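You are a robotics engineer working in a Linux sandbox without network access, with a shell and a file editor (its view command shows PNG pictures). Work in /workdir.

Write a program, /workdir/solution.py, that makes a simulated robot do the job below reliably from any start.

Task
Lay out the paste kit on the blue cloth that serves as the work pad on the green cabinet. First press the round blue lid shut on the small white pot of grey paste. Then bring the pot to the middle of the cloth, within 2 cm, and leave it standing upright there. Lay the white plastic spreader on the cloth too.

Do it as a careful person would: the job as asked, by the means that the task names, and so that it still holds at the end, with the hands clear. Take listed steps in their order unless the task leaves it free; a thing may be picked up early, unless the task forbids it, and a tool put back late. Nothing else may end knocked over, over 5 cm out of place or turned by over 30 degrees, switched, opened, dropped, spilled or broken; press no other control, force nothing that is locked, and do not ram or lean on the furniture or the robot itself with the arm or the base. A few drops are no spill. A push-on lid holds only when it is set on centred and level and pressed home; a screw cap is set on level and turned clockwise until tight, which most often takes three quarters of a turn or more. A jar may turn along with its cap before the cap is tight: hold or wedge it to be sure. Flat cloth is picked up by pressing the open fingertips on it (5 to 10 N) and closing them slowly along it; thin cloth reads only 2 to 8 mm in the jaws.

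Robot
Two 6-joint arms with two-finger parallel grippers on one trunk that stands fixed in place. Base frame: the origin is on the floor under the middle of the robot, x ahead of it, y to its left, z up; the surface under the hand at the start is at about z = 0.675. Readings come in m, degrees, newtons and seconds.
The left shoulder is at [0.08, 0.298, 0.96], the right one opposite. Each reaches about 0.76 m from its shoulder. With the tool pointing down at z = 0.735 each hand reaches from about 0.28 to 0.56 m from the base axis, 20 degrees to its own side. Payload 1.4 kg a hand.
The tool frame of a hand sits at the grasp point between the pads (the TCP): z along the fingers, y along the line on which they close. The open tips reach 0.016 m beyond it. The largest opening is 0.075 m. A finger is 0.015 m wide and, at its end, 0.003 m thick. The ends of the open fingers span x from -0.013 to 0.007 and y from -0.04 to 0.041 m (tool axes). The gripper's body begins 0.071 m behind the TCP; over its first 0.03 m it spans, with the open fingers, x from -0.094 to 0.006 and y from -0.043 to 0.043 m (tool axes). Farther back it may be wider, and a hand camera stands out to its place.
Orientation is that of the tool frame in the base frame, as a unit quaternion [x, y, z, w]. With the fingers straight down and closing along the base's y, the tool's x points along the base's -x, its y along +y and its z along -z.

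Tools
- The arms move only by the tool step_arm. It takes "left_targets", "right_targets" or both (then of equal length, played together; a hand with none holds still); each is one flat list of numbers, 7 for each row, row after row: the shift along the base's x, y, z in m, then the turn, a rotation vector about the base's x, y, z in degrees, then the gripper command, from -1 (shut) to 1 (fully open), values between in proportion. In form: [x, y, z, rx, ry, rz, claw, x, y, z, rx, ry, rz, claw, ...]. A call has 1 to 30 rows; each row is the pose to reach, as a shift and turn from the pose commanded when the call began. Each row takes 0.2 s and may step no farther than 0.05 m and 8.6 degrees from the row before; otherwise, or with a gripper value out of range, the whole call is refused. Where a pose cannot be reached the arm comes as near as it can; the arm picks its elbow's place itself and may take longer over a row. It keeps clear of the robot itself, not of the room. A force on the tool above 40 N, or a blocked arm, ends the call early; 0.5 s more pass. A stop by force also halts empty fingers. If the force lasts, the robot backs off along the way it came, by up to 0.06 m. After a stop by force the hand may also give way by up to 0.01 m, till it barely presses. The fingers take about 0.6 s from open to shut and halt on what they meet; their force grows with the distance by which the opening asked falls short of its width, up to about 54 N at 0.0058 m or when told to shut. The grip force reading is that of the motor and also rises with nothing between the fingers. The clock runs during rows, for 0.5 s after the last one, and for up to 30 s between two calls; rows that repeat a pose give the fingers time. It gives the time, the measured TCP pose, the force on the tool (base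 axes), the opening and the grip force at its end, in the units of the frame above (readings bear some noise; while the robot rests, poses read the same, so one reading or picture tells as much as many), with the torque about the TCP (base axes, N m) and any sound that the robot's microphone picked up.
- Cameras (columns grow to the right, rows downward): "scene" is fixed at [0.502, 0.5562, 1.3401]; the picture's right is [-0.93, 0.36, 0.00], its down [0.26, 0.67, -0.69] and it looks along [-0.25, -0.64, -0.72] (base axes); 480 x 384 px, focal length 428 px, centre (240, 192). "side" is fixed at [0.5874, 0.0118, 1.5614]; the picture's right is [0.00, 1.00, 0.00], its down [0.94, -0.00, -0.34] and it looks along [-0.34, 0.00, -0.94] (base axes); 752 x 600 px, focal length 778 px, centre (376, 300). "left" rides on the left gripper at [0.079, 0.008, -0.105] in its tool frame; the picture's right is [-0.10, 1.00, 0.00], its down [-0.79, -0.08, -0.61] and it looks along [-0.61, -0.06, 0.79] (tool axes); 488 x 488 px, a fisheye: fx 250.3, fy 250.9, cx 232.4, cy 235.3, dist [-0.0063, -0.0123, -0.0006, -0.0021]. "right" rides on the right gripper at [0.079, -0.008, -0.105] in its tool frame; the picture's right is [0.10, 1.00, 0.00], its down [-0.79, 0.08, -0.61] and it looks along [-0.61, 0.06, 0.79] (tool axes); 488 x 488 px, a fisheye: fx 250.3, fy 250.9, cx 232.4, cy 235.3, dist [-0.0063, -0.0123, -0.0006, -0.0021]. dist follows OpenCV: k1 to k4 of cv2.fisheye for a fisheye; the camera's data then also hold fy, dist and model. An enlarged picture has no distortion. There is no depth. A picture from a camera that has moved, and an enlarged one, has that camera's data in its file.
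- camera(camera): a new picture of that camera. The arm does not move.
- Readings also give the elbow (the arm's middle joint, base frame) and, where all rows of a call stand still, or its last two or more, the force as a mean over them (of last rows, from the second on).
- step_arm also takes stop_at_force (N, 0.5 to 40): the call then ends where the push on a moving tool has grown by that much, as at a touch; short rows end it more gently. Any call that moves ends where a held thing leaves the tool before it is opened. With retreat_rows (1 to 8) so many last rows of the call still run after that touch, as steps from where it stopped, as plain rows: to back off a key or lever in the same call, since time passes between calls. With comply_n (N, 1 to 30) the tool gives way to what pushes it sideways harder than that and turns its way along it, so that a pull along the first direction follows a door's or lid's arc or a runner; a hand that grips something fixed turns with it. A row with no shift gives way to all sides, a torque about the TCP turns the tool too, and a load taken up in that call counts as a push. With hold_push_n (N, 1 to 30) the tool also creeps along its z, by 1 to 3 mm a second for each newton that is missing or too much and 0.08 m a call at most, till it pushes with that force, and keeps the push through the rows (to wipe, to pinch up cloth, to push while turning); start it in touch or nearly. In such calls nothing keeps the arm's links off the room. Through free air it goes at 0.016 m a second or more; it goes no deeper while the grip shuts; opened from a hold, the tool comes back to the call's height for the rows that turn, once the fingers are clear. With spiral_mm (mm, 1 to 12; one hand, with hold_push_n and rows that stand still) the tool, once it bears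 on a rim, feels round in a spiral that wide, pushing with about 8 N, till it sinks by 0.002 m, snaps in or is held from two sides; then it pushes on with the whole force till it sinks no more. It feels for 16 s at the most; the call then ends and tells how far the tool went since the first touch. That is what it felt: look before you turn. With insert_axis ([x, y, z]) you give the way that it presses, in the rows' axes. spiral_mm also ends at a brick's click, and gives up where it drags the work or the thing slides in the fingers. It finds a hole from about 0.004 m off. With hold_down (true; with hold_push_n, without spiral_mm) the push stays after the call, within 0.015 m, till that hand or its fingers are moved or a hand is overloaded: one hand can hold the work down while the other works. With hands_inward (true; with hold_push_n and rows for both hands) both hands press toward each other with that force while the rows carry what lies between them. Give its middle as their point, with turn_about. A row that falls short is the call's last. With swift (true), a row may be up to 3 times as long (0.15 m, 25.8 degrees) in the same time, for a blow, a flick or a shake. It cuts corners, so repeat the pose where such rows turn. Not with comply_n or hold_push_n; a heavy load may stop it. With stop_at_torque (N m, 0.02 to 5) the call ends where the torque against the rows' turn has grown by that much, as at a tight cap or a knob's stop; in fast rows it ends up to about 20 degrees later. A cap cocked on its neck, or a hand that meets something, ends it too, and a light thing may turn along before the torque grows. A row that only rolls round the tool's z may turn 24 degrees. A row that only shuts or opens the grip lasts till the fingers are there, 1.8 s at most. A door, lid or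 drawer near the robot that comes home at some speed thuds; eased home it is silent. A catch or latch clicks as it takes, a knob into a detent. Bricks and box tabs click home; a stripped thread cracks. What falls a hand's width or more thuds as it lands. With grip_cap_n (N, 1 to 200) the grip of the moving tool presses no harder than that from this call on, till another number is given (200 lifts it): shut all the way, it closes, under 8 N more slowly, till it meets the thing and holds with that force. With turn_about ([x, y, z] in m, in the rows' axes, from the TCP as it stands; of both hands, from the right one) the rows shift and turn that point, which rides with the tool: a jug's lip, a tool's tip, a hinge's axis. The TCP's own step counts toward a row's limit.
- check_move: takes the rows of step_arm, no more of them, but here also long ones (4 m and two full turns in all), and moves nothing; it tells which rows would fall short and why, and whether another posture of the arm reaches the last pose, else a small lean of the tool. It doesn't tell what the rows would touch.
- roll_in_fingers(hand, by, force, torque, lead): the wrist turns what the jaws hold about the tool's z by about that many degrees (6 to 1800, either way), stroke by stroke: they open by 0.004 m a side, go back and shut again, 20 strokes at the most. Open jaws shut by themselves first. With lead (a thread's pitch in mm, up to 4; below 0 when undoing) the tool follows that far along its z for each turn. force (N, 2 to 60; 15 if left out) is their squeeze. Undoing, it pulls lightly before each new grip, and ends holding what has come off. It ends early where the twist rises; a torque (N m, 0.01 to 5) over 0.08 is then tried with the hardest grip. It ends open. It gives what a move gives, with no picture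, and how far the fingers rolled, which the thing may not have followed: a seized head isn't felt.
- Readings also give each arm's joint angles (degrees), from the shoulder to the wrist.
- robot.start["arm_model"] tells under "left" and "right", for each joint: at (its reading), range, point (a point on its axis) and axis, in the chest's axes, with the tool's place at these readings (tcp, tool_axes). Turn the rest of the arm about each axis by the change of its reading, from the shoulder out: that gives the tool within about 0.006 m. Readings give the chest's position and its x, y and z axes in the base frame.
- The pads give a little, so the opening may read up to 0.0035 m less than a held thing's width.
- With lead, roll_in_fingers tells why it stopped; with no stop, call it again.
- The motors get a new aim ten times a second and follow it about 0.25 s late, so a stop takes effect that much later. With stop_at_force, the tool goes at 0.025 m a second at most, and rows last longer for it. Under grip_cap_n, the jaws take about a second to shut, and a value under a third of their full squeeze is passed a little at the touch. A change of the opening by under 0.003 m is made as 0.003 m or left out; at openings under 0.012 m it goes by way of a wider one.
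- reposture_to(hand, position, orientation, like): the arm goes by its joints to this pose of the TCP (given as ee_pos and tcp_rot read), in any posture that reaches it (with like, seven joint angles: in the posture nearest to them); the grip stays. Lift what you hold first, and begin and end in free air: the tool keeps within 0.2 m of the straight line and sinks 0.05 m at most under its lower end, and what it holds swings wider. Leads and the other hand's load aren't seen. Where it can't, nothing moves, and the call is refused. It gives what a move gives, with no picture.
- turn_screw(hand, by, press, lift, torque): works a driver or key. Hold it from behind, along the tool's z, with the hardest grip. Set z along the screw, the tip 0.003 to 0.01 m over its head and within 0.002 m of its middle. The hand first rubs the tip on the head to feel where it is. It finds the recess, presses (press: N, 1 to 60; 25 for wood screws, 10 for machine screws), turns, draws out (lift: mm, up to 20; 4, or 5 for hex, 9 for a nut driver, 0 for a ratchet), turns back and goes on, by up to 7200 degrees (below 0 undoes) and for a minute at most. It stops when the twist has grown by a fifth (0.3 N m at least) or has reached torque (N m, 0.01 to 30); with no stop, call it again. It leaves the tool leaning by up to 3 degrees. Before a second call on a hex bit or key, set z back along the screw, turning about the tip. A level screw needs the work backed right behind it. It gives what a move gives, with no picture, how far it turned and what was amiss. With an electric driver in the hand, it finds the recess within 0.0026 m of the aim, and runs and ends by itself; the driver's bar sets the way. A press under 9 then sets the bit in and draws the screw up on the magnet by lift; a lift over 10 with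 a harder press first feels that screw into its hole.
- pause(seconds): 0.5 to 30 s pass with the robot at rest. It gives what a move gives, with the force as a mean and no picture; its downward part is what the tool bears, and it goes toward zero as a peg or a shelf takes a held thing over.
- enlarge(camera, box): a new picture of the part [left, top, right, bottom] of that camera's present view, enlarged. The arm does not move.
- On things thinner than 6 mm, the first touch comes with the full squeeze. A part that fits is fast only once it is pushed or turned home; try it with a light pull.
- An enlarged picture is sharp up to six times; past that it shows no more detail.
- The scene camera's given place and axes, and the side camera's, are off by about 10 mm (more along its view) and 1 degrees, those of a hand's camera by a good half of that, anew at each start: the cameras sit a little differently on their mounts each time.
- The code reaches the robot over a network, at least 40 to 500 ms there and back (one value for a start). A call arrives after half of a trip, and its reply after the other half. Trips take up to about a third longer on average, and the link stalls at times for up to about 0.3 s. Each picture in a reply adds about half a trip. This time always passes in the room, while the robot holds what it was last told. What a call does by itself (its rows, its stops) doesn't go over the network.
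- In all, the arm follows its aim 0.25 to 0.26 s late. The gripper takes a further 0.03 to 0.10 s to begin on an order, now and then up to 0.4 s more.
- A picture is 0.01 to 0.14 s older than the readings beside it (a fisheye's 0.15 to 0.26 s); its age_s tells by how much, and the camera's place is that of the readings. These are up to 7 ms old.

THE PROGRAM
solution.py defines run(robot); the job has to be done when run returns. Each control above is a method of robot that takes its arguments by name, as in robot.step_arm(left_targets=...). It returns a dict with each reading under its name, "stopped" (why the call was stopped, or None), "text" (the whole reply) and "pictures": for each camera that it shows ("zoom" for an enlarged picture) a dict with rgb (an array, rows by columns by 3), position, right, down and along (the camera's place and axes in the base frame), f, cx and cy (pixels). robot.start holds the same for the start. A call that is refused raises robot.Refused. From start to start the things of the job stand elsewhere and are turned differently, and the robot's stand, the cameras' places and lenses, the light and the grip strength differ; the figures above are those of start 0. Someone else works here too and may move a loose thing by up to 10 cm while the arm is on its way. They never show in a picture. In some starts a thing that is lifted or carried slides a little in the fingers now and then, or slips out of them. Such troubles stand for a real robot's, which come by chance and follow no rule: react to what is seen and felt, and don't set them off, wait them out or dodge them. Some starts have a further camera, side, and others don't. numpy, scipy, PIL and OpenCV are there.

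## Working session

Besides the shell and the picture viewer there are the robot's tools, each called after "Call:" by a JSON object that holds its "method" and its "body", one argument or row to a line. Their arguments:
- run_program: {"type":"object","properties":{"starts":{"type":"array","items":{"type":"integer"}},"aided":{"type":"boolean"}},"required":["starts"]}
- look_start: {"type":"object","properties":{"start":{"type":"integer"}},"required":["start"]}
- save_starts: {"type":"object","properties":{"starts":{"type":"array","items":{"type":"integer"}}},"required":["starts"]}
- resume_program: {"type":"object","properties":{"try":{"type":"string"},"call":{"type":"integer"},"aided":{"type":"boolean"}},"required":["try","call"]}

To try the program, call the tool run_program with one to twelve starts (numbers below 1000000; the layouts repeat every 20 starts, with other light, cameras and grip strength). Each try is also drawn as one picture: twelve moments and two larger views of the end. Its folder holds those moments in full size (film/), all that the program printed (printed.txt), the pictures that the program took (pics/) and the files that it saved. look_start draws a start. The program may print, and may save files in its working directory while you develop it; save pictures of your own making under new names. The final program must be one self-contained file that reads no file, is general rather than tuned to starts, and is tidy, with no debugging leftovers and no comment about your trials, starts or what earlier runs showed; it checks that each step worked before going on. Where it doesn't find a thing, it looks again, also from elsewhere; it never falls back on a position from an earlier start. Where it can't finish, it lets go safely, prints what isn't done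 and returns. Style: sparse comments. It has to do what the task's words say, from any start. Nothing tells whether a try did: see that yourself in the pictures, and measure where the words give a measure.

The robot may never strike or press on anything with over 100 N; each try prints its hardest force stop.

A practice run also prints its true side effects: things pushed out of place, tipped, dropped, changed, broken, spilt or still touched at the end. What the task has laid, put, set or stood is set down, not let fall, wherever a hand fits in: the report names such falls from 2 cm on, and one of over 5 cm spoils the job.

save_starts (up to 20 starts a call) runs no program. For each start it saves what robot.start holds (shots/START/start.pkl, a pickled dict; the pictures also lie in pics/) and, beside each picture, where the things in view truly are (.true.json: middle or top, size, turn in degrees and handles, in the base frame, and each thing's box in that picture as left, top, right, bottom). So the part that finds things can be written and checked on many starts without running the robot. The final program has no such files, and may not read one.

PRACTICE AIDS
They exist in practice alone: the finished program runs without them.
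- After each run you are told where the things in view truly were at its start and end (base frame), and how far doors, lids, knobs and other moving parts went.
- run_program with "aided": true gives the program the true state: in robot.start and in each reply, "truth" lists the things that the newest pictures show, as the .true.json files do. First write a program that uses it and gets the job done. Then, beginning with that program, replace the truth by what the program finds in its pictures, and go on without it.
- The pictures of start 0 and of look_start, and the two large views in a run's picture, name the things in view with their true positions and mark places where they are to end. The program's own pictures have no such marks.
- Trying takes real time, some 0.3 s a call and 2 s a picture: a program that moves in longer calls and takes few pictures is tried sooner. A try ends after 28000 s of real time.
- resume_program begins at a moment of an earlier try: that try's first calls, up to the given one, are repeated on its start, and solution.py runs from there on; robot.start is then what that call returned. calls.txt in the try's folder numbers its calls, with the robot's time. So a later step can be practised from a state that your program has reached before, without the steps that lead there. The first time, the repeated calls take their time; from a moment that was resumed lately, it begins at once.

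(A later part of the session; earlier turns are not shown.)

View /workdir/v/m.png

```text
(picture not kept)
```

```bash
cd /workdir; mkdir -p src; cat > src/a_vision.py <<'E'
"""Press the lid on the paste pot, stand the pot on the middle of the cloth, lay the spreader by it."""
from collections import namedtuple

import cv2
import numpy as np
from scipy import ndimage
from scipy.spatial.transform import Rotation

UP = np.array([0.0, 0.0, 1.0])
TABLE = 0.675
CLOTH_SIDE, CLOTH_THICK = 0.32, 0.004
SPREADER_LENGTH = 0.105

Cylinder = namedtuple("Cylinder", "colour radius bottom top")
LID = Cylinder("blue", 0.0245, 0.0, 0.010)
POT = Cylinder("white", 0.022, 0.0, 0.020)
LID_HOME = Cylinder("blue", LID.radius, 0.013, 0.023)
POT_BELOW_LID = Cylinder("white", POT.radius, 0.0, 0.010)
SHAPES = {"lid": [LID], "pot": [POT], "shut pot": [POT_BELOW_LID, LID_HOME]}
FOOT, BACK_RIM, FRONT_RIM, FLANK = range(4)

Round = namedtuple("Round", "base axis")
Stick = namedtuple("Stick", "middle along")
Cloth = namedtuple("Cloth", "middle axes weight")


class Trouble(Exception):
    """A step did not work out."""


def unit(v):
    return v / np.maximum(np.linalg.norm(v, axis=-1, keepdims=True), 1e-12)


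def flat(v):
    return np.asarray(v, float) * [1, 1, 0]


def span(v):
    return float(np.linalg.norm(flat(v)))


def heading(v):
    return float(np.degrees(np.arctan2(v[1], v[0])))


def level_vector(degrees):
    return np.array([np.cos(np.radians(degrees)), np.sin(np.radians(degrees)), 0.0])


def turn(axis, degrees):
    return Rotation.from_rotvec(np.asarray(axis) * np.radians(degrees)).as_matrix()


def rotvec(matrix):
    return Rotation.from_matrix(matrix).as_rotvec()


def angle(a, b):
    return float(np.degrees(np.arccos(np.clip(unit(a) @ unit(b), -1, 1))))


def upright(axis):
    """The smallest rotation that makes this axis vertical."""
    return turn(unit(np.cross(axis, UP)), angle(axis, UP))


def grid(centre, reach, step):
    xs, ys = (np.arange(c - r, c + r, step) for c, r in zip(centre, np.broadcast_to(reach, 2)))
    return np.stack(np.meshgrid(xs, ys, [centre[2]], indexing="ij"), -1)[:, :, 0]


def worktop(z, step):
    return grid([0.5, 0.0, z], (0.36, 0.56), step)


# ---------------------------------------------------------------- pictures

class View:
    """A picture with its camera model; `table` is the worktop's height in the camera's frame."""

    def __init__(self, picture):
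        self.rgb = np.asarray(picture["rgb"], np.float32)
        self.pos = np.array(picture["position"], float)
        axes = np.array([picture[k] for k in ("right", "down", "along")], float)
        self.axes = Rotation.from_matrix(axes).as_matrix()
        self.focal = np.array([picture["f"], picture.get("fy", picture["f"])])
        self.centre = np.array([picture["cx"], picture["cy"]])
        self.dist = np.array(picture["dist"]) if picture.get("model") == "fisheye" else None
        self.table = TABLE
        green = self.rgb[is_green(self.rgb), 1]
        self.light = float(np.median(green)) if green.size > 500 else 150.0

    def project(self, points):
        q = (np.asarray(points) - self.pos) @ self.axes.T
        if self.dist is None:
            return q[..., :2] / np.maximum(q[..., 2:], 1e-3) * self.focal + self.centre
        off = np.minimum(np.arctan2(np.linalg.norm(q[..., :2], axis=-1, keepdims=True), q[..., 2:]), 1.45)
        bent = off * np.polyval(np.r_[self.dist[::-1], 1.0], off * off)
        return unit(q[..., :2]) * bent * self.focal + self.centre

    def at_pixels(self, pixels):
        rows, columns = pixels[..., 1] - 0.5, pixels[..., 0] - 0.5
        return np.stack([ndimage.map_coordinates(self.rgb[..., k], [rows, columns], order=1)
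                         for k in range(3)], -1)

    def at(self, points):
        return self.at_pixels(self.project(points))

    def is_white(self, rgb, least=0.45):
        r, g, b = np.moveaxis(rgb, -1, 0)
        return (g > least * self.light) & (r > 0.72 * g) & (r < 1.25 * g) & (b > 0.62 * g) & (b < 1.25 * g)


def is_green(rgb):
    r, g, b = np.moveaxis(rgb, -1, 0)
    return (g > 35) & (r < 0.78 * g) & (b < 0.6 * g)


def is_blue(rgb):
    r, g, b = np.moveaxis(rgb, -1, 0)
    return (b > 45) & (b > 1.15 * g) & (b > 1.55 * r)


def is_ground(rgb):
    return is_green(rgb) | is_blue(rgb)


def find_round(view, name, near=None, reach=0.03):
    """The foot of the lid, the pot or the shut pot, to a few millimetres."""
    shape = SHAPES[name][-1]
    spots = worktop(view.table, 0.003) if near is None else grid(near, reach, 0.0015)
    spots = spots.reshape(-1, 3)

    def ring(size, height, degrees):
        front = unit(flat(view.pos - spots))[:, None]
        a = np.radians(degrees)[:, None]
        way = front * np.cos(a) + np.cross(UP, front) * np.sin(a)
        return view.at(spots[:, None] + way * size * shape.radius + UP * height)

    if shape.colour == "blue":
        spots = spots[is_blue(ring(0.85, shape.top, np.array([0, 120, 240]))).sum(1) >= 2]
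    else:
        spots = spots[view.is_white(ring(1.0, 0.4 * shape.top, np.array([0])))[:, 0]]
    if not len(spots):
        return None
    top = ring(0.85, shape.top, np.arange(0, 360, 20))
    front, back = np.arange(-90, 91, 20), np.arange(90, 271, 20)
    around = np.hstack([ring(1.2, 0, front), ring(1.2, shape.top, back)])
    if shape.colour == "blue":
        inner, outer = (is_blue(c) * c[..., 1] / view.light for c in (top, around))
        shade = inner.mean(1)
        contrast = shade - np.sort(outer, 1)[:, -8:].mean(1)
        score = contrast * (shade > 0.42) * (is_ground(around).mean(1) > 0.5)
        least = 0.15
    else:
        wall = ring(1.0, 0.2 * shape.top, front[1:-1])
        hidden = is_blue(top) & (near is not None)
        inner = (view.is_white(top) + 0.8 * hidden).mean(1) * view.is_white(wall, 0.35).mean(1)
        score, least = inner * is_ground(around).mean(1), 0.55
    best = score.argmax()
    if score[best] < least:
        return None
    peak = (score > 0.93 * score[best]) & (np.linalg.norm(spots - spots[best], axis=1) < 0.012)
    return spots[peak].mean(0)


def find_spreader(view, near=None, reach=0.04):
    z = view.table + 0.004
    spots = worktop(z, 0.003) if near is None else grid([near[0], near[1], z], reach, 0.002)
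    colours = view.at(spots)
    in_the_open = ndimage.uniform_filter(is_ground(colours).astype(float), 15) > 0.3
    spots = spots[view.is_white(colours, 0.65) & in_the_open]
    if not len(spots):
        return None
    half = SPREADER_LENGTH / 2
    steps = np.linspace(-0.9, 0.9, 13)[:, None] * half
    best = (0.6, None, None)
    for degrees in range(0, 180, 5):
        along, across = level_vector(degrees), level_vector(degrees + 90)
        body = view.is_white(view.at(spots[:, None] + steps * along), 0.65).mean(1)
        beside = [steps[::2] * along + s * 0.015 * across for s in (1, -1)]
        beyond = [s * (half + 0.014) * along for s in (1, -1)]
        score = body * is_ground(view.at(spots[:, None] + np.vstack(beside + beyond))).mean(1)
        if score.max() > best[0]:
            best = (score.max(), spots[score.argmax()], along)
    _, middle, along = best
    if middle is None:
        return None
    for _ in range(2):
        local = grid([0, 0, 0], (half + 0.012, 0.012), 0.0007)
        points = middle + local[..., :1] * along + local[..., 1:2] * np.cross(UP, along)
        points = points[view.is_white(view.at(points), 0.65)]
        centroid = points.mean(0)
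        along = np.linalg.svd(points - centroid, full_matrices=False)[2][0]
        middle = centroid + along * np.percentile((points - centroid) @ along, [1, 99]).mean()
    return Stick(middle - UP * 0.004, along)


def find_cloth(view):
    """The square that fits the cloth's edges, where they border on the green top."""
    points = worktop(view.table + CLOTH_THICK / 2, 0.002)
    colours = view.at(points)
    labels, count = ndimage.label(ndimage.binary_opening(is_blue(colours), iterations=2))
    if not count:
        return None
    sizes = np.bincount(labels.ravel())[1:] * 0.002 ** 2
    if sizes.max() < 0.2 * CLOTH_SIDE ** 2:
        return None
    cloth = ndimage.binary_fill_holes(labels == sizes.argmax() + 1)
    edge = cloth & ~ndimage.binary_erosion(cloth) & ndimage.binary_dilation(is_green(colours), iterations=3)
    if edge.sum() < 60:
        return None
    outward = -unit(np.stack(np.gradient(ndimage.gaussian_filter(cloth.astype(float), 3)), -1)[edge])
    yaw = np.degrees(np.angle(((outward @ [1, 1j]) ** 4).sum())) / 4
    axes = np.array([level_vector(yaw), level_vector(yaw + 90)])
    middle, weight = UP * (view.table + CLOTH_THICK), 1.0
    for axis in axes:
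        sides = {s: points[edge][outward @ axis[:2] * s > 0.9] @ axis for s in (1, -1)}
        sides = {s: p for s, p in sides.items() if len(p) >= 25}
        if not sides:
            return None
        guesses = [np.mean(np.percentile(p, [20, 50, 80])) - s * CLOTH_SIDE / 2 for s, p in sides.items()]
        if np.ptp(guesses) > 0.2 * CLOTH_SIDE:
            return None
        middle = middle + axis * np.mean(guesses)
        weight *= 1.0 if len(sides) == 2 else 0.3
    return Cloth(middle, axes, weight * min(1.0, edge.sum() / 500))


def outline(camera, thing, shape):
    """Points on a cylinder's visible edges, their tangents and what kind of edge each lies on."""
    base, axis = thing
    front = unit(np.cross(np.cross(axis, camera - base), axis))
    side = np.cross(axis, front)
    limb = np.arccos(min(shape.radius / max((camera - base) @ front, 1e-6), 0.99))
    near = np.linspace(-limb, limb, 38)[1:-1]
    far = np.linspace(limb, 2 * np.pi - limb, 46)[1:-1]
    flank = np.tile(np.linspace(shape.bottom, shape.top, 8)[1:-1], 2)
    kinds = np.repeat([FOOT, BACK_RIM, FRONT_RIM, FLANK], [len(near), len(far), len(near), len(flank)])
    a = np.r_[near, far, near, np.repeat([limb, -limb], len(flank) // 2)][:, None]
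    z = np.r_[np.full(len(near), shape.bottom), np.full(len(far) + len(near), shape.top), flank][:, None]
    out = front * np.cos(a) + side * np.sin(a)
    tangents = np.where(kinds[:, None] == FLANK, axis, np.cross(axis, out))
    return base + axis * z + out * shape.radius, tangents, kinds


def find_edges(view, thing, shape, kinds, reach):
    """Where the picture shows the edges near the outline: pixels, outward normals, and which count."""
    points, tangents, kind = outline(view.pos, thing, shape)
    pixels = view.project(points)
    along = unit(view.project(points + 1e-4 * tangents) - pixels)
    normals = along[:, ::-1] * [1, -1]
    heights = np.where(kind == FRONT_RIM, shape.top, (shape.top + shape.bottom) / 2)[:, None]
    inward = view.project(thing.base + thing.axis * heights) - pixels
    normals *= -np.sign((inward * normals).sum(1))[:, None]
    steps = np.arange(-reach - 4, reach + 4.1, 0.5)
    lines = pixels[:, None] + normals[:, None] * steps[:, None]
    rgb = np.mean([view.at_pixels(lines + k * along[:, None]) for k in (-1, 0, 1)], 0)
    r, g, b = np.moveaxis(rgb, -1, 0)
    on_blue = is_blue(rgb[:, -1])[:, None]
    if shape.colour == "blue":
        signal = np.where(on_blue, g, b - 0.35 * g - 0.5 * r)
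    else:
        signal = np.where(on_blue, r, b - 0.35 * g)
    signal = np.where(kind[:, None] == FRONT_RIM, b, signal)
    drop = -ndimage.gaussian_filter1d(signal, 2.0, axis=1, order=1)
    each, peak = np.arange(len(kind)), drop[:, 8:-8].argmax(1) + 8
    before, top, after = (drop[each, peak + k] for k in (-1, 0, 1))
    offsets = steps[peak] + 0.25 * (before - after) / np.minimum(before - 2 * top + after, -1e-6)
    inside = rgb[each, peak - 6]
    own = inside[:, 2] > 1.5 * inside[:, 0] if shape.colour == "blue" else ~is_ground(inside)
    wanted = np.isin(kind, kinds)
    found = wanted & own & (top > 1.2) & (top >= before) & (top >= after)
    return pixels + normals * offsets[:, None], normals, found, wanted


def fit_round(view, thing, parts, lean=0.1, reaches=(18, 10, 5, 3, 3)):
    """Refine a round thing's pose from its edges; also gives the share of them that agree.

    `parts` pairs each cylinder with the kinds of edge to use, `lean` says how far (rad) the axis may be off.
    """
    first_axis, share = thing.axis, 0.0
    prior = np.diag([30.0, 30.0, 30.0, 1 / lean, 1 / lean]) ** 2
    for reach in reaches:
        edges = [find_edges(view, thing, shape, [k for k in kinds if k != FRONT_RIM or reach <= 5], reach)
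                 for shape, kinds in parts]
        pixels, normals, found, wanted = (np.concatenate(column) for column in zip(*edges))
        if found.sum() < 15:
            return thing, 0.0

        def moved(step):
            return Round(thing.base + step[:3], unit(thing.axis + np.r_[step[3:], 0]))

        def misses(step):
            points = np.vstack([outline(view.pos, moved(step), shape)[0] for shape, _ in parts])
            return ((view.project(points) - pixels) * normals).sum(1)[found]

        for _ in range(4):
            miss = misses(np.zeros(5))
            slopes = np.stack([(misses(step) - miss) / 1e-5 for step in np.eye(5) * 1e-5], 1)
            spread = max(0.4, 1.5 * np.median(np.abs(miss)))
            weighted = slopes.T / (spread ** 2 + (miss / 1.5) ** 2)
            pull = prior @ np.r_[0, 0, 0, (thing.axis - first_axis)[:2]]
            thing = moved(-np.linalg.solve(weighted @ slopes + prior, weighted @ miss + pull))
        share = (np.abs(miss) < 1.0).sum() / wanted.sum()
    return thing, share


def sight_fingertip(view, tip, forward):
    """The direction in which the camera sees the end of the dark finger that should be near `tip`."""
    ray = unit(tip - view.pos)
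    ahead = unit(forward - ray * (forward @ ray))
    steps = np.arange(-0.022, 0.022, 0.0002)
    points = tip + steps[:, None, None] * ahead + steps[None, :, None] * np.cross(ray, ahead)
    r, g, b = np.moveaxis(cv2.GaussianBlur(view.at(points), (0, 0), 1.0), -1, 0)
    dark = (np.maximum(g, b) < 0.56 * view.light) & (b < 1.3 * r + 6) & (g < 1.45 * b + 6)
    labels, _ = ndimage.label(ndimage.binary_opening(dark, iterations=2))
    entering = labels[0][labels[0] > 0]
    if not len(entering):
        return None
    finger = labels == np.bincount(entering).argmax()
    end = np.nonzero(finger.any(1))[0].max()
    if not (30 < end < len(steps) - 8 and 5 < finger[end - 10].sum() < 35 and finger[end - 30].sum() < 50):
        return None
    column = np.nonzero(finger[end - 7:end - 2])[1].mean()
    return unit(points[end, int(round(column))] - view.pos)
E
cat > t5.py <<'E'
import sys;sys.path.insert(0,'src')
from a_vision import *
import pickle,json,glob,time
np.set_printoptions(precision=0,suppress=True,linewidth=200)
def truth(s):
    T={}
    for f in glob.glob(f'shots/{s}/pics/*.true.json'):
        for t in json.load(open(f))['things']: T[t['name']]=t
    return [np.array(T[n]['centre'])[:2] for n in ('paste pot lid','thermal paste pot','plastic paste spreader','microfibre cloth')],T['plastic paste spreader']['yaw']
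t0=time.time()
f=lambda a:'   --    ' if a is None else '%4.0f %4.0f'%tuple(a*1000)
for c in sys.argv[1:]:
  for s in range(20):
    d=pickle.load(open(f'shots/{s}/start.pkl','rb'));T,yaw=truth(s)
    v=View(d['pictures'][c])
    l=find_round(v,'lid');p=find_round(v,'pot');sp=find_spreader(v);cl=find_cloth(v)
    e=[None if a is None else a[:2]-t for a,t in zip((l,p,sp and sp.middle,cl and cl.middle),T)]
    print(c,'%2d'%s,'|'.join(f(a) for a in e),'| %3.0f'%((heading(sp.along)-yaw+90)%180-90) if sp else '|  --','%.2f'%cl.weight if cl else '', 'cloth-pot',f(e[3]-e[1]) if e[3] is not None and e[1] is not None else '')
print(time.time()-t0)
E
python3 t5.py scene side left right
```

```text
scene  0  -13   -2| -14   -7| -14   -2| -16   -7 |   0 0.22 cloth-pot   -2    0
scene  1   -2   13|  -5    9| -10   15|  -2    6 |  -2 0.23 cloth-pot    3   -3
scene  2    9   -5|   5  -12|   8  -11|  11   -6 |   0 0.89 cloth-pot    6    6
scene  3   12   -2|   8   -5|  11   -3|  12   -9 |   1 0.21 cloth-pot    4   -4
scene  4  -26  -27|   --    | -20  -26| -21  -14 |   1 1.00 cloth-pot 
scene  5   -9   17| -10   11|  -8   14| -10   10 |   0 0.26 cloth-pot    0   -1
scene  6    7   -5|   6   -7|   8   -6|   9  -11 |   0 0.22 cloth-pot    3   -4
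scene  7   -1    5|  -4    1|  -9    1|   0   -2 |  -4 0.27 cloth-pot    4   -3
scene  8    6  -20|   --    |   6  -23|   9  -12 |   1 0.92 cloth-pot 
scene  9    9   11|   --    |  11   13|   6   13 |   1 0.24 cloth-pot 
scene 10  -26    7| -27    2| -35    7| -33    2 |   0 0.27 cloth-pot   -6    0
scene 11    4   -2|  -2    0|   4   -4|   7    2 |  -2 0.21 cloth-pot    9    2
scene 12    7    3|   5   -3|   8    3|   8   -3 |   1 0.20 cloth-pot    3    0
scene 13   -2    7|  -7    4|  -2    3|   0    3 |  -0 0.26 cloth-pot    7   -1
scene 14   10    2|   7    7|   6   -1|  11   -0 |  -3 0.21 cloth-pot    4   -7
scene 15  -11   22|  -9   14|  -7   21| -16   17 |  -2 0.29 cloth-pot   -7    3
scene 16    3   46|   0   39|   4   43|  -1   45 |  -0 0.27 cloth-pot   -1    6
scene 17  -10    8| -12    5| -10    5| -11    4 |  -2 0.25 cloth-pot    2   -1
scene 18   -6   -7|  -5   -2|  -4   -6|  -5   -1 |  -1 1.00 cloth-pot    0    2
scene 19    2   31|   6   24|   4   27|   8   27 |   2 0.16 cloth-pot    2    3
side  0   -2   -3|  -4    0|  -3   -2|  -6   -3 |   1 0.88 cloth-pot   -2   -3
side  1    8   -1|  10   -4|   1    6|   8   -3 |  -2 1.00 cloth-pot   -2    1
side  2    6   10|  10   17|   5   11|   5   13 |  -1 0.22 cloth-pot   -5   -4
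side  3   -1    8|   1   10|  -2    8|  -2    7 |  -0 0.99 cloth-pot   -2   -3
side  4    1   -5|   5   -3|   2   -4|   3   -6 |   1 0.84 cloth-pot   -1   -3
side  5    0   13|  -3   17|  -3   13|   1   11 |  -0 1.00 cloth-pot    4   -6
side  6    1   -4|   3   -1|   2   -3|   2   -3 |  -0 0.93 cloth-pot   -1   -2
side  7    2  -11|   2   -8|   4  -11|  -1   -6 |  -1 1.00 cloth-pot   -3    2
side  8    0    7|   0   11|   0    8|   0    9 |   0 0.94 cloth-pot    0   -2
side  9    8   11|   5   18|   7   12|   6   12 |   1 1.00 cloth-pot    1   -6
side 10    3    5|   2    7|   3    6|   2    5 |  -2 1.00 cloth-pot   -0   -2
side 11   -4    0|  -5    3|  -5    2|  -4   -3 |  -1 1.00 cloth-pot    1   -6
side 12    0    6|   2    9|  -1    7|   1    3 |  -0 0.97 cloth-pot   -1   -6
side 13  -11   -4| -13    1| -12   -2|  -9   -6 |  -0 1.00 cloth-pot    4   -7
side 14  -13  -20| -17  -17| -17  -25| -13  -19 |  -2 1.00 cloth-pot    4   -2
side 15    8    0|   4    2|   8   -2|   7    2 |  -1 1.00 cloth-pot    3   -0
side 16    5    3|   6    3|   4    3|   5    2 |  -0 1.00 cloth-pot   -1   -1
side 17    9   -6|  10   -4|   9   -7|  11   -9 |   0 0.98 cloth-pot    1   -5
side 18   -2   -8|  -1   -4|  -1   -9|   1   -9 |   0 1.00 cloth-pot    2   -5
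side 19    5    2|   7    6|   6    3|   7    1 |  -1 0.11 cloth-pot   -0   -5
left  0   10    3|  13    7|  11    0|  22   -2 |   2 0.05 cloth-pot    9   -9
left  1    1   25|   4   18|   6   13|   --     |   2  cloth-pot 
left  2  -18    8| -14    8| -21    4| -13    7 |  -3 0.06 cloth-pot    1   -1
left  3  -27    5| -26    1| -24    5| -25   -1 |  -3 0.01 cloth-pot    1   -2
left  4   -5    0|  -3    0|  -1   -1|   6   -3 |   2 0.04 cloth-pot    9   -3
left  5  -12   26| -12   17|  -7   18|   --     |   1  cloth-pot 
left  6   27  -24|  39  -25|  21  -15|  17  -28 |  -2 0.04 cloth-pot  -22   -3
left  7   14    7|   --    |   2   -1|   --     |   2  cloth-pot 
left  8   -2  -13|   0  -13|  -2  -13|   0  -19 |  -0 0.04 cloth-pot    0   -6
left  9   -1  -10|   1   -7|  -5  -12|  11  -13 |   2 0.05 cloth-pot   11   -6
left 10    0  -12|   5  -12|  -1  -11|   2  -17 |  -1 0.04 cloth-pot   -3   -4
left 11   34  -11|  43  -12|  23   -7|  23  -18 |  -0 0.05 cloth-pot  -20   -6
left 12   51   -2|  53    3|  46   -9|   --     |   4  cloth-pot 
left 13   -1    7|  -1    6|   2    4|   --     |   1  cloth-pot 
left 14   -1   -3|  -5    1|  -5  -17|  21   -7 |   3 0.18 cloth-pot   26   -8
left 15   36   46|   --    |  30   31|  68   47 |   6 0.02 cloth-pot 
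left 16   -6   -5|   1  -11|  -3   -5|   --     |  -2  cloth-pot 
left 17   -2   31|   --    |   2   30|   2   34 |  -0 0.02 cloth-pot 
left 18   -9   13| -11   17|  -5    5|  10   10 |   3 0.06 cloth-pot   22   -7
left 19  -27   10| -18    9| -25   10| -41    6 |  -1 0.19 cloth-pot  -22   -3
right  0  -19   14| -20   23| -19    9|  -1   13 |   5 0.95 cloth-pot   19  -10
right  1    6   24|  15   38|   1   20|  12   20 |   4 0.69 cloth-pot   -2  -18
right  2    5   31|   --    |  -9   35|   2   14 |   1 0.24 cloth-pot 
right  3    0   -1|   --    |   1    1|  -0   -2 |  -2 0.99 cloth-pot 
right  4   38   63|   --    |  30   58|  28   48 |   0 0.22 cloth-pot 
right  5   -6   20|   2   32|  -5   28|  -2   20 |   1 0.20 cloth-pot   -4  -12
right  6    --    |   --    | -22    2| -11    5 |   2 0.22 cloth-pot 
right  7  -12    4| -10   18| -21   -6|   5    9 |   2 0.76 cloth-pot   15   -8
right  8  -15  -11|   --    | -10   -5| -19   -9 |  -1 1.00 cloth-pot 
right  9  -34  -16|   --    | -41  -20| -12   -9 |   6 0.83 cloth-pot 
right 10   38   51|  55   70|  22   41|  24   29 |   2 0.23 cloth-pot  -30  -41
right 11   18   24|  29   28|  15   30|  10   10 |  -2 0.85 cloth-pot  -19  -18
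right 12   -8    9|  -4   17|  -8    7|   4   10 |   1 0.81 cloth-pot    8   -6
right 13   25    6|  37   17|  22    5|  20   -3 |   1 0.20 cloth-pot  -17  -20
right 14  -18  -14|   --    | -19  -19| -10  -16 |   1 0.94 cloth-pot 
right 15    --    |   --    | -33  -23| -21   -5 |   4 0.89 cloth-pot 
right 16   -3   -0|   1    4|  -2    2|  -2    2 |  -3 0.99 cloth-pot   -3   -2
right 17   -3    4|  -5   10|  -6   -1|  12    2 |   3 0.84 cloth-pot   17   -8
right 18    --    |   --    |  -7    4|  -7    3 |  -4 0.24 cloth-pot 
right 19   -6   -6|  -2    0| -13   -2| -10   -3 |  -3 1.00 cloth-pot   -8   -3
50.26461935043335
```

```bash
cd /workdir && ls && ls src runs && cat src/a_vision.py
```

```text
ex2.py
ex3.py
ex4.py
exlib.py
kin.py
kinlib.py
mont.py
pics
runs
shots
solution.py
src
start0
stats.py
summ.py
t1.py
t2.py
t3.py
t4.py
t5.py
v
vis0.py
runs:
002_start0
003_start0
004_start0
005_start0
006_start0

src:
a_vision.py
"""Press the lid on the paste pot, stand the pot on the middle of the cloth, lay the spreader by it."""
from collections import namedtuple

import cv2
import numpy as np
from scipy import ndimage
from scipy.spatial.transform import Rotation

UP = np.array([0.0, 0.0, 1.0])
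TABLE = 0.675
CLOTH_SIDE, CLOTH_THICK = 0.32, 0.004
SPREADER_LENGTH = 0.105

Cylinder = namedtuple("Cylinder", "colour radius bottom top")
LID = Cylinder("blue", 0.0245, 0.0, 0.010)
POT = Cylinder("white", 0.022, 0.0, 0.020)
LID_HOME = Cylinder("blue", LID.radius, 0.013, 0.023)
POT_BELOW_LID = Cylinder("white", POT.radius, 0.0, 0.010)
SHAPES = {"lid": [LID], "pot": [POT], "shut pot": [POT_BELOW_LID, LID_HOME]}
FOOT, BACK_RIM, FRONT_RIM, FLANK = range(4)

Round = namedtuple("Round", "base axis")
Stick = namedtuple("Stick", "middle along")
Cloth = namedtuple("Cloth", "middle axes weight")


class Trouble(Exception):
    """A step did not work out."""


def unit(v):
    return v / np.maximum(np.linalg.norm(v, axis=-1, keepdims=True), 1e-12)


def flat(v):
    return np.asarray(v, float) * [1, 1, 0]


def span(v):
    return float(np.linalg.norm(flat(v)))


def heading(v):
    return float(np.degrees(np.arctan2(v[1], v[0])))


def level_vector(degrees):
    return np.array([np.cos(np.radians(degrees)), np.sin(np.radians(degrees)), 0.0])


def turn(axis, degrees):
    return Rotation.from_rotvec(np.asarray(axis) * np.radians(degrees)).as_matrix()


def rotvec(matrix):
    return Rotation.from_matrix(matrix).as_rotvec()


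def angle(a, b):
    return float(np.degrees(np.arccos(np.clip(unit(a) @ unit(b), -1, 1))))


def upright(axis):
    """The smallest rotation that makes this axis vertical."""
    return turn(unit(np.cross(axis, UP)), angle(axis, UP))


def grid(centre, reach, step):
    xs, ys = (np.arange(c - r, c + r, step) for c, r in zip(centre, np.broadcast_to(reach, 2)))
    return np.stack(np.meshgrid(xs, ys, [centre[2]], indexing="ij"), -1)[:, :, 0]


def worktop(z, step):
    return grid([0.5, 0.0, z], (0.36, 0.56), step)


# ---------------------------------------------------------------- pictures

class View:
    """A picture with its camera model; `table` is the worktop's height in the camera's frame."""

    def __init__(self, picture):
        self.rgb = np.asarray(picture["rgb"], np.float32)
        self.pos = np.array(picture["position"], float)
        axes = np.array([picture[k] for k in ("right", "down", "along")], float)
        self.axes = Rotation.from_matrix(axes).as_matrix()
        self.focal = np.array([picture["f"], picture.get("fy", picture["f"])])
        self.centre = np.array([picture["cx"], picture["cy"]])
        self.dist = np.array(picture["dist"]) if picture.get("model") == "fisheye" else None
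        self.table = TABLE
        green = self.rgb[is_green(self.rgb), 1]
        self.light = float(np.median(green)) if green.size > 500 else 150.0

    def project(self, points):
        q = (np.asarray(points) - self.pos) @ self.axes.T
        if self.dist is None:
            return q[..., :2] / np.maximum(q[..., 2:], 1e-3) * self.focal + self.centre
        off = np.minimum(np.arctan2(np.linalg.norm(q[..., :2], axis=-1, keepdims=True), q[..., 2:]), 1.45)
        bent = off * np.polyval(np.r_[self.dist[::-1], 1.0], off * off)
        return unit(q[..., :2]) * bent * self.focal + self.centre

    def at_pixels(self, pixels):
        rows, columns = pixels[..., 1] - 0.5, pixels[..., 0] - 0.5
        return np.stack([ndimage.map_coordinates(self.rgb[..., k], [rows, columns], order=1)
                         for k in range(3)], -1)

    def at(self, points):
        return self.at_pixels(self.project(points))

    def is_white(self, rgb, least=0.45):
        r, g, b = np.moveaxis(rgb, -1, 0)
        return (g > least * self.light) & (r > 0.72 * g) & (r < 1.25 * g) & (b > 0.62 * g) & (b < 1.25 * g)


def is_green(rgb):
    r, g, b = np.moveaxis(rgb, -1, 0)
    return (g > 35) & (r < 0.78 * g) & (b < 0.6 * g)


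def is_blue(rgb):
    r, g, b = np.moveaxis(rgb, -1, 0)
    return (b > 45) & (b > 1.15 * g) & (b > 1.55 * r)


def is_ground(rgb):
    return is_green(rgb) | is_blue(rgb)


def find_round(view, name, near=None, reach=0.03):
    """The foot of the lid, the pot or the shut pot, to a few millimetres."""
    shape = SHAPES[name][-1]
    spots = worktop(view.table, 0.003) if near is None else grid(near, reach, 0.0015)
    spots = spots.reshape(-1, 3)

    def ring(size, height, degrees):
        front = unit(flat(view.pos - spots))[:, None]
        a = np.radians(degrees)[:, None]
        way = front * np.cos(a) + np.cross(UP, front) * np.sin(a)
        return view.at(spots[:, None] + way * size * shape.radius + UP * height)

    if shape.colour == "blue":
        spots = spots[is_blue(ring(0.85, shape.top, np.array([0, 120, 240]))).sum(1) >= 2]
    else:
        spots = spots[view.is_white(ring(1.0, 0.4 * shape.top, np.array([0])))[:, 0]]
    if not len(spots):
        return None
    top = ring(0.85, shape.top, np.arange(0, 360, 20))
    front, back = np.arange(-90, 91, 20), np.arange(90, 271, 20)
    around = np.hstack([ring(1.2, 0, front), ring(1.2, shape.top, back)])
    if shape.colour == "blue":
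        inner, outer = (is_blue(c) * c[..., 1] / view.light for c in (top, around))
        shade = inner.mean(1)
        contrast = shade - np.sort(outer, 1)[:, -8:].mean(1)
        score = contrast * (shade > 0.42) * (is_ground(around).mean(1) > 0.5)
        least = 0.15
    else:
        wall = ring(1.0, 0.2 * shape.top, front[1:-1])
        hidden = is_blue(top) & (near is not None)
        inner = (view.is_white(top) + 0.8 * hidden).mean(1) * view.is_white(wall, 0.35).mean(1)
        score, least = inner * is_ground(around).mean(1), 0.55
    best = score.argmax()
    if score[best] < least:
        return None
    peak = (score > 0.93 * score[best]) & (np.linalg.norm(spots - spots[best], axis=1) < 0.012)
    return spots[peak].mean(0)


def find_spreader(view, near=None, reach=0.04):
    z = view.table + 0.004
    spots = worktop(z, 0.003) if near is None else grid([near[0], near[1], z], reach, 0.002)
    colours = view.at(spots)
    in_the_open = ndimage.uniform_filter(is_ground(colours).astype(float), 15) > 0.3
    spots = spots[view.is_white(colours, 0.65) & in_the_open]
    if not len(spots):
        return None
    half = SPREADER_LENGTH / 2
    steps = np.linspace(-0.9, 0.9, 13)[:, None] * half
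    best = (0.6, None, None)
    for degrees in range(0, 180, 5):
        along, across = level_vector(degrees), level_vector(degrees + 90)
        body = view.is_white(view.at(spots[:, None] + steps * along), 0.65).mean(1)
        beside = [steps[::2] * along + s * 0.015 * across for s in (1, -1)]
        beyond = [s * (half + 0.014) * along for s in (1, -1)]
        score = body * is_ground(view.at(spots[:, None] + np.vstack(beside + beyond))).mean(1)
        if score.max() > best[0]:
            best = (score.max(), spots[score.argmax()], along)
    _, middle, along = best
    if middle is None:
        return None
    for _ in range(2):
        local = grid([0, 0, 0], (half + 0.012, 0.012), 0.0007)
        points = middle + local[..., :1] * along + local[..., 1:2] * np.cross(UP, along)
        points = points[view.is_white(view.at(points), 0.65)]
        centroid = points.mean(0)
        along = np.linalg.svd(points - centroid, full_matrices=False)[2][0]
        middle = centroid + along * np.percentile((points - centroid) @ along, [1, 99]).mean()
    return Stick(middle - UP * 0.004, along)


def find_cloth(view):
    """The square that fits the cloth's edges, where they border on the green top."""
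    points = worktop(view.table + CLOTH_THICK / 2, 0.002)
    colours = view.at(points)
    labels, count = ndimage.label(ndimage.binary_opening(is_blue(colours), iterations=2))
    if not count:
        return None
    sizes = np.bincount(labels.ravel())[1:] * 0.002 ** 2
    if sizes.max() < 0.2 * CLOTH_SIDE ** 2:
        return None
    cloth = ndimage.binary_fill_holes(labels == sizes.argmax() + 1)
    edge = cloth & ~ndimage.binary_erosion(cloth) & ndimage.binary_dilation(is_green(colours), iterations=3)
    if edge.sum() < 60:
        return None
    outward = -unit(np.stack(np.gradient(ndimage.gaussian_filter(cloth.astype(float), 3)), -1)[edge])
    yaw = np.degrees(np.angle(((outward @ [1, 1j]) ** 4).sum())) / 4
    axes = np.array([level_vector(yaw), level_vector(yaw + 90)])
    middle, weight = UP * (view.table + CLOTH_THICK), 1.0
    for axis in axes:
        sides = {s: points[edge][outward @ axis[:2] * s > 0.9] @ axis for s in (1, -1)}
        sides = {s: p for s, p in sides.items() if len(p) >= 25}
        if not sides:
            return None
        guesses = [np.mean(np.percentile(p, [20, 50, 80])) - s * CLOTH_SIDE / 2 for s, p in sides.items()]
        if np.ptp(guesses) > 0.2 * CLOTH_SIDE:
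            return None
        middle = middle + axis * np.mean(guesses)
        weight *= 1.0 if len(sides) == 2 else 0.3
    return Cloth(middle, axes, weight * min(1.0, edge.sum() / 500))


def outline(camera, thing, shape):
    """Points on a cylinder's visible edges, their tangents and what kind of edge each lies on."""
    base, axis = thing
    front = unit(np.cross(np.cross(axis, camera - base), axis))
    side = np.cross(axis, front)
    limb = np.arccos(min(shape.radius / max((camera - base) @ front, 1e-6), 0.99))
    near = np.linspace(-limb, limb, 38)[1:-1]
    far = np.linspace(limb, 2 * np.pi - limb, 46)[1:-1]
    flank = np.tile(np.linspace(shape.bottom, shape.top, 8)[1:-1], 2)
    kinds = np.repeat([FOOT, BACK_RIM, FRONT_RIM, FLANK], [len(near), len(far), len(near), len(flank)])
    a = np.r_[near, far, near, np.repeat([limb, -limb], len(flank) // 2)][:, None]
    z = np.r_[np.full(len(near), shape.bottom), np.full(len(far) + len(near), shape.top), flank][:, None]
    out = front * np.cos(a) + side * np.sin(a)
    tangents = np.where(kinds[:, None] == FLANK, axis, np.cross(axis, out))
    return base + axis * z + out * shape.radius, tangents, kinds


def find_edges(view, thing, shape, kinds, reach):
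    """Where the picture shows the edges near the outline: pixels, outward normals, and which count."""
    points, tangents, kind = outline(view.pos, thing, shape)
    pixels = view.project(points)
    along = unit(view.project(points + 1e-4 * tangents) - pixels)
    normals = along[:, ::-1] * [1, -1]
    heights = np.where(kind == FRONT_RIM, shape.top, (shape.top + shape.bottom) / 2)[:, None]
    inward = view.project(thing.base + thing.axis * heights) - pixels
    normals *= -np.sign((inward * normals).sum(1))[:, None]
    steps = np.arange(-reach - 4, reach + 4.1, 0.5)
    lines = pixels[:, None] + normals[:, None] * steps[:, None]
    rgb = np.mean([view.at_pixels(lines + k * along[:, None]) for k in (-1, 0, 1)], 0)
    r, g, b = np.moveaxis(rgb, -1, 0)
    on_blue = is_blue(rgb[:, -1])[:, None]
    if shape.colour == "blue":
        signal = np.where(on_blue, g, b - 0.35 * g - 0.5 * r)
    else:
        signal = np.where(on_blue, r, b - 0.35 * g)
    signal = np.where(kind[:, None] == FRONT_RIM, b, signal)
    drop = -ndimage.gaussian_filter1d(signal, 2.0, axis=1, order=1)
    each, peak = np.arange(len(kind)), drop[:, 8:-8].argmax(1) + 8
    before, top, after = (drop[each, peak + k] for k in (-1, 0, 1))
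    offsets = steps[peak] + 0.25 * (before - after) / np.minimum(before - 2 * top + after, -1e-6)
    inside = rgb[each, peak - 6]
    own = inside[:, 2] > 1.5 * inside[:, 0] if shape.colour == "blue" else ~is_ground(inside)
    wanted = np.isin(kind, kinds)
    found = wanted & own & (top > 1.2) & (top >= before) & (top >= after)
    return pixels + normals * offsets[:, None], normals, found, wanted


def fit_round(view, thing, parts, lean=0.1, reaches=(18, 10, 5, 3, 3)):
    """Refine a round thing's pose from its edges; also gives the share of them that agree.

    `parts` pairs each cylinder with the kinds of edge to use, `lean` says how far (rad) the axis may be off.
    """
    first_axis, share = thing.axis, 0.0
    prior = np.diag([30.0, 30.0, 30.0, 1 / lean, 1 / lean]) ** 2
    for reach in reaches:
        edges = [find_edges(view, thing, shape, [k for k in kinds if k != FRONT_RIM or reach <= 5], reach)
                 for shape, kinds in parts]
        pixels, normals, found, wanted = (np.concatenate(column) for column in zip(*edges))
        if found.sum() < 15:
            return thing, 0.0

        def moved(step):
            return Round(thing.base + step[:3], unit(thing.axis + np.r_[step[3:], 0]))

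        def misses(step):
            points = np.vstack([outline(view.pos, moved(step), shape)[0] for shape, _ in parts])
            return ((view.project(points) - pixels) * normals).sum(1)[found]

        for _ in range(4):
            miss = misses(np.zeros(5))
            slopes = np.stack([(misses(step) - miss) / 1e-5 for step in np.eye(5) * 1e-5], 1)
            spread = max(0.4, 1.5 * np.median(np.abs(miss)))
            weighted = slopes.T / (spread ** 2 + (miss / 1.5) ** 2)
            pull = prior @ np.r_[0, 0, 0, (thing.axis - first_axis)[:2]]
            thing = moved(-np.linalg.solve(weighted @ slopes + prior, weighted @ miss + pull))
        share = (np.abs(miss) < 1.0).sum() / wanted.sum()
    return thing, share


def sight_fingertip(view, tip, forward):
    """The direction in which the camera sees the end of the dark finger that should be near `tip`."""
    ray = unit(tip - view.pos)
    ahead = unit(forward - ray * (forward @ ray))
    steps = np.arange(-0.022, 0.022, 0.0002)
    points = tip + steps[:, None, None] * ahead + steps[None, :, None] * np.cross(ray, ahead)
    r, g, b = np.moveaxis(cv2.GaussianBlur(view.at(points), (0, 0), 1.0), -1, 0)
    dark = (np.maximum(g, b) < 0.56 * view.light) & (b < 1.3 * r + 6) & (g < 1.45 * b + 6)
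    labels, _ = ndimage.label(ndimage.binary_opening(dark, iterations=2))
    entering = labels[0][labels[0] > 0]
    if not len(entering):
        return None
    finger = labels == np.bincount(entering).argmax()
    end = np.nonzero(finger.any(1))[0].max()
    if not (30 < end < len(steps) - 8 and 5 < finger[end - 10].sum() < 35 and finger[end - 30].sum() < 50):
        return None
    column = np.nonzero(finger[end - 7:end - 2])[1].mean()
    return unit(points[end, int(round(column))] - view.pos)
```

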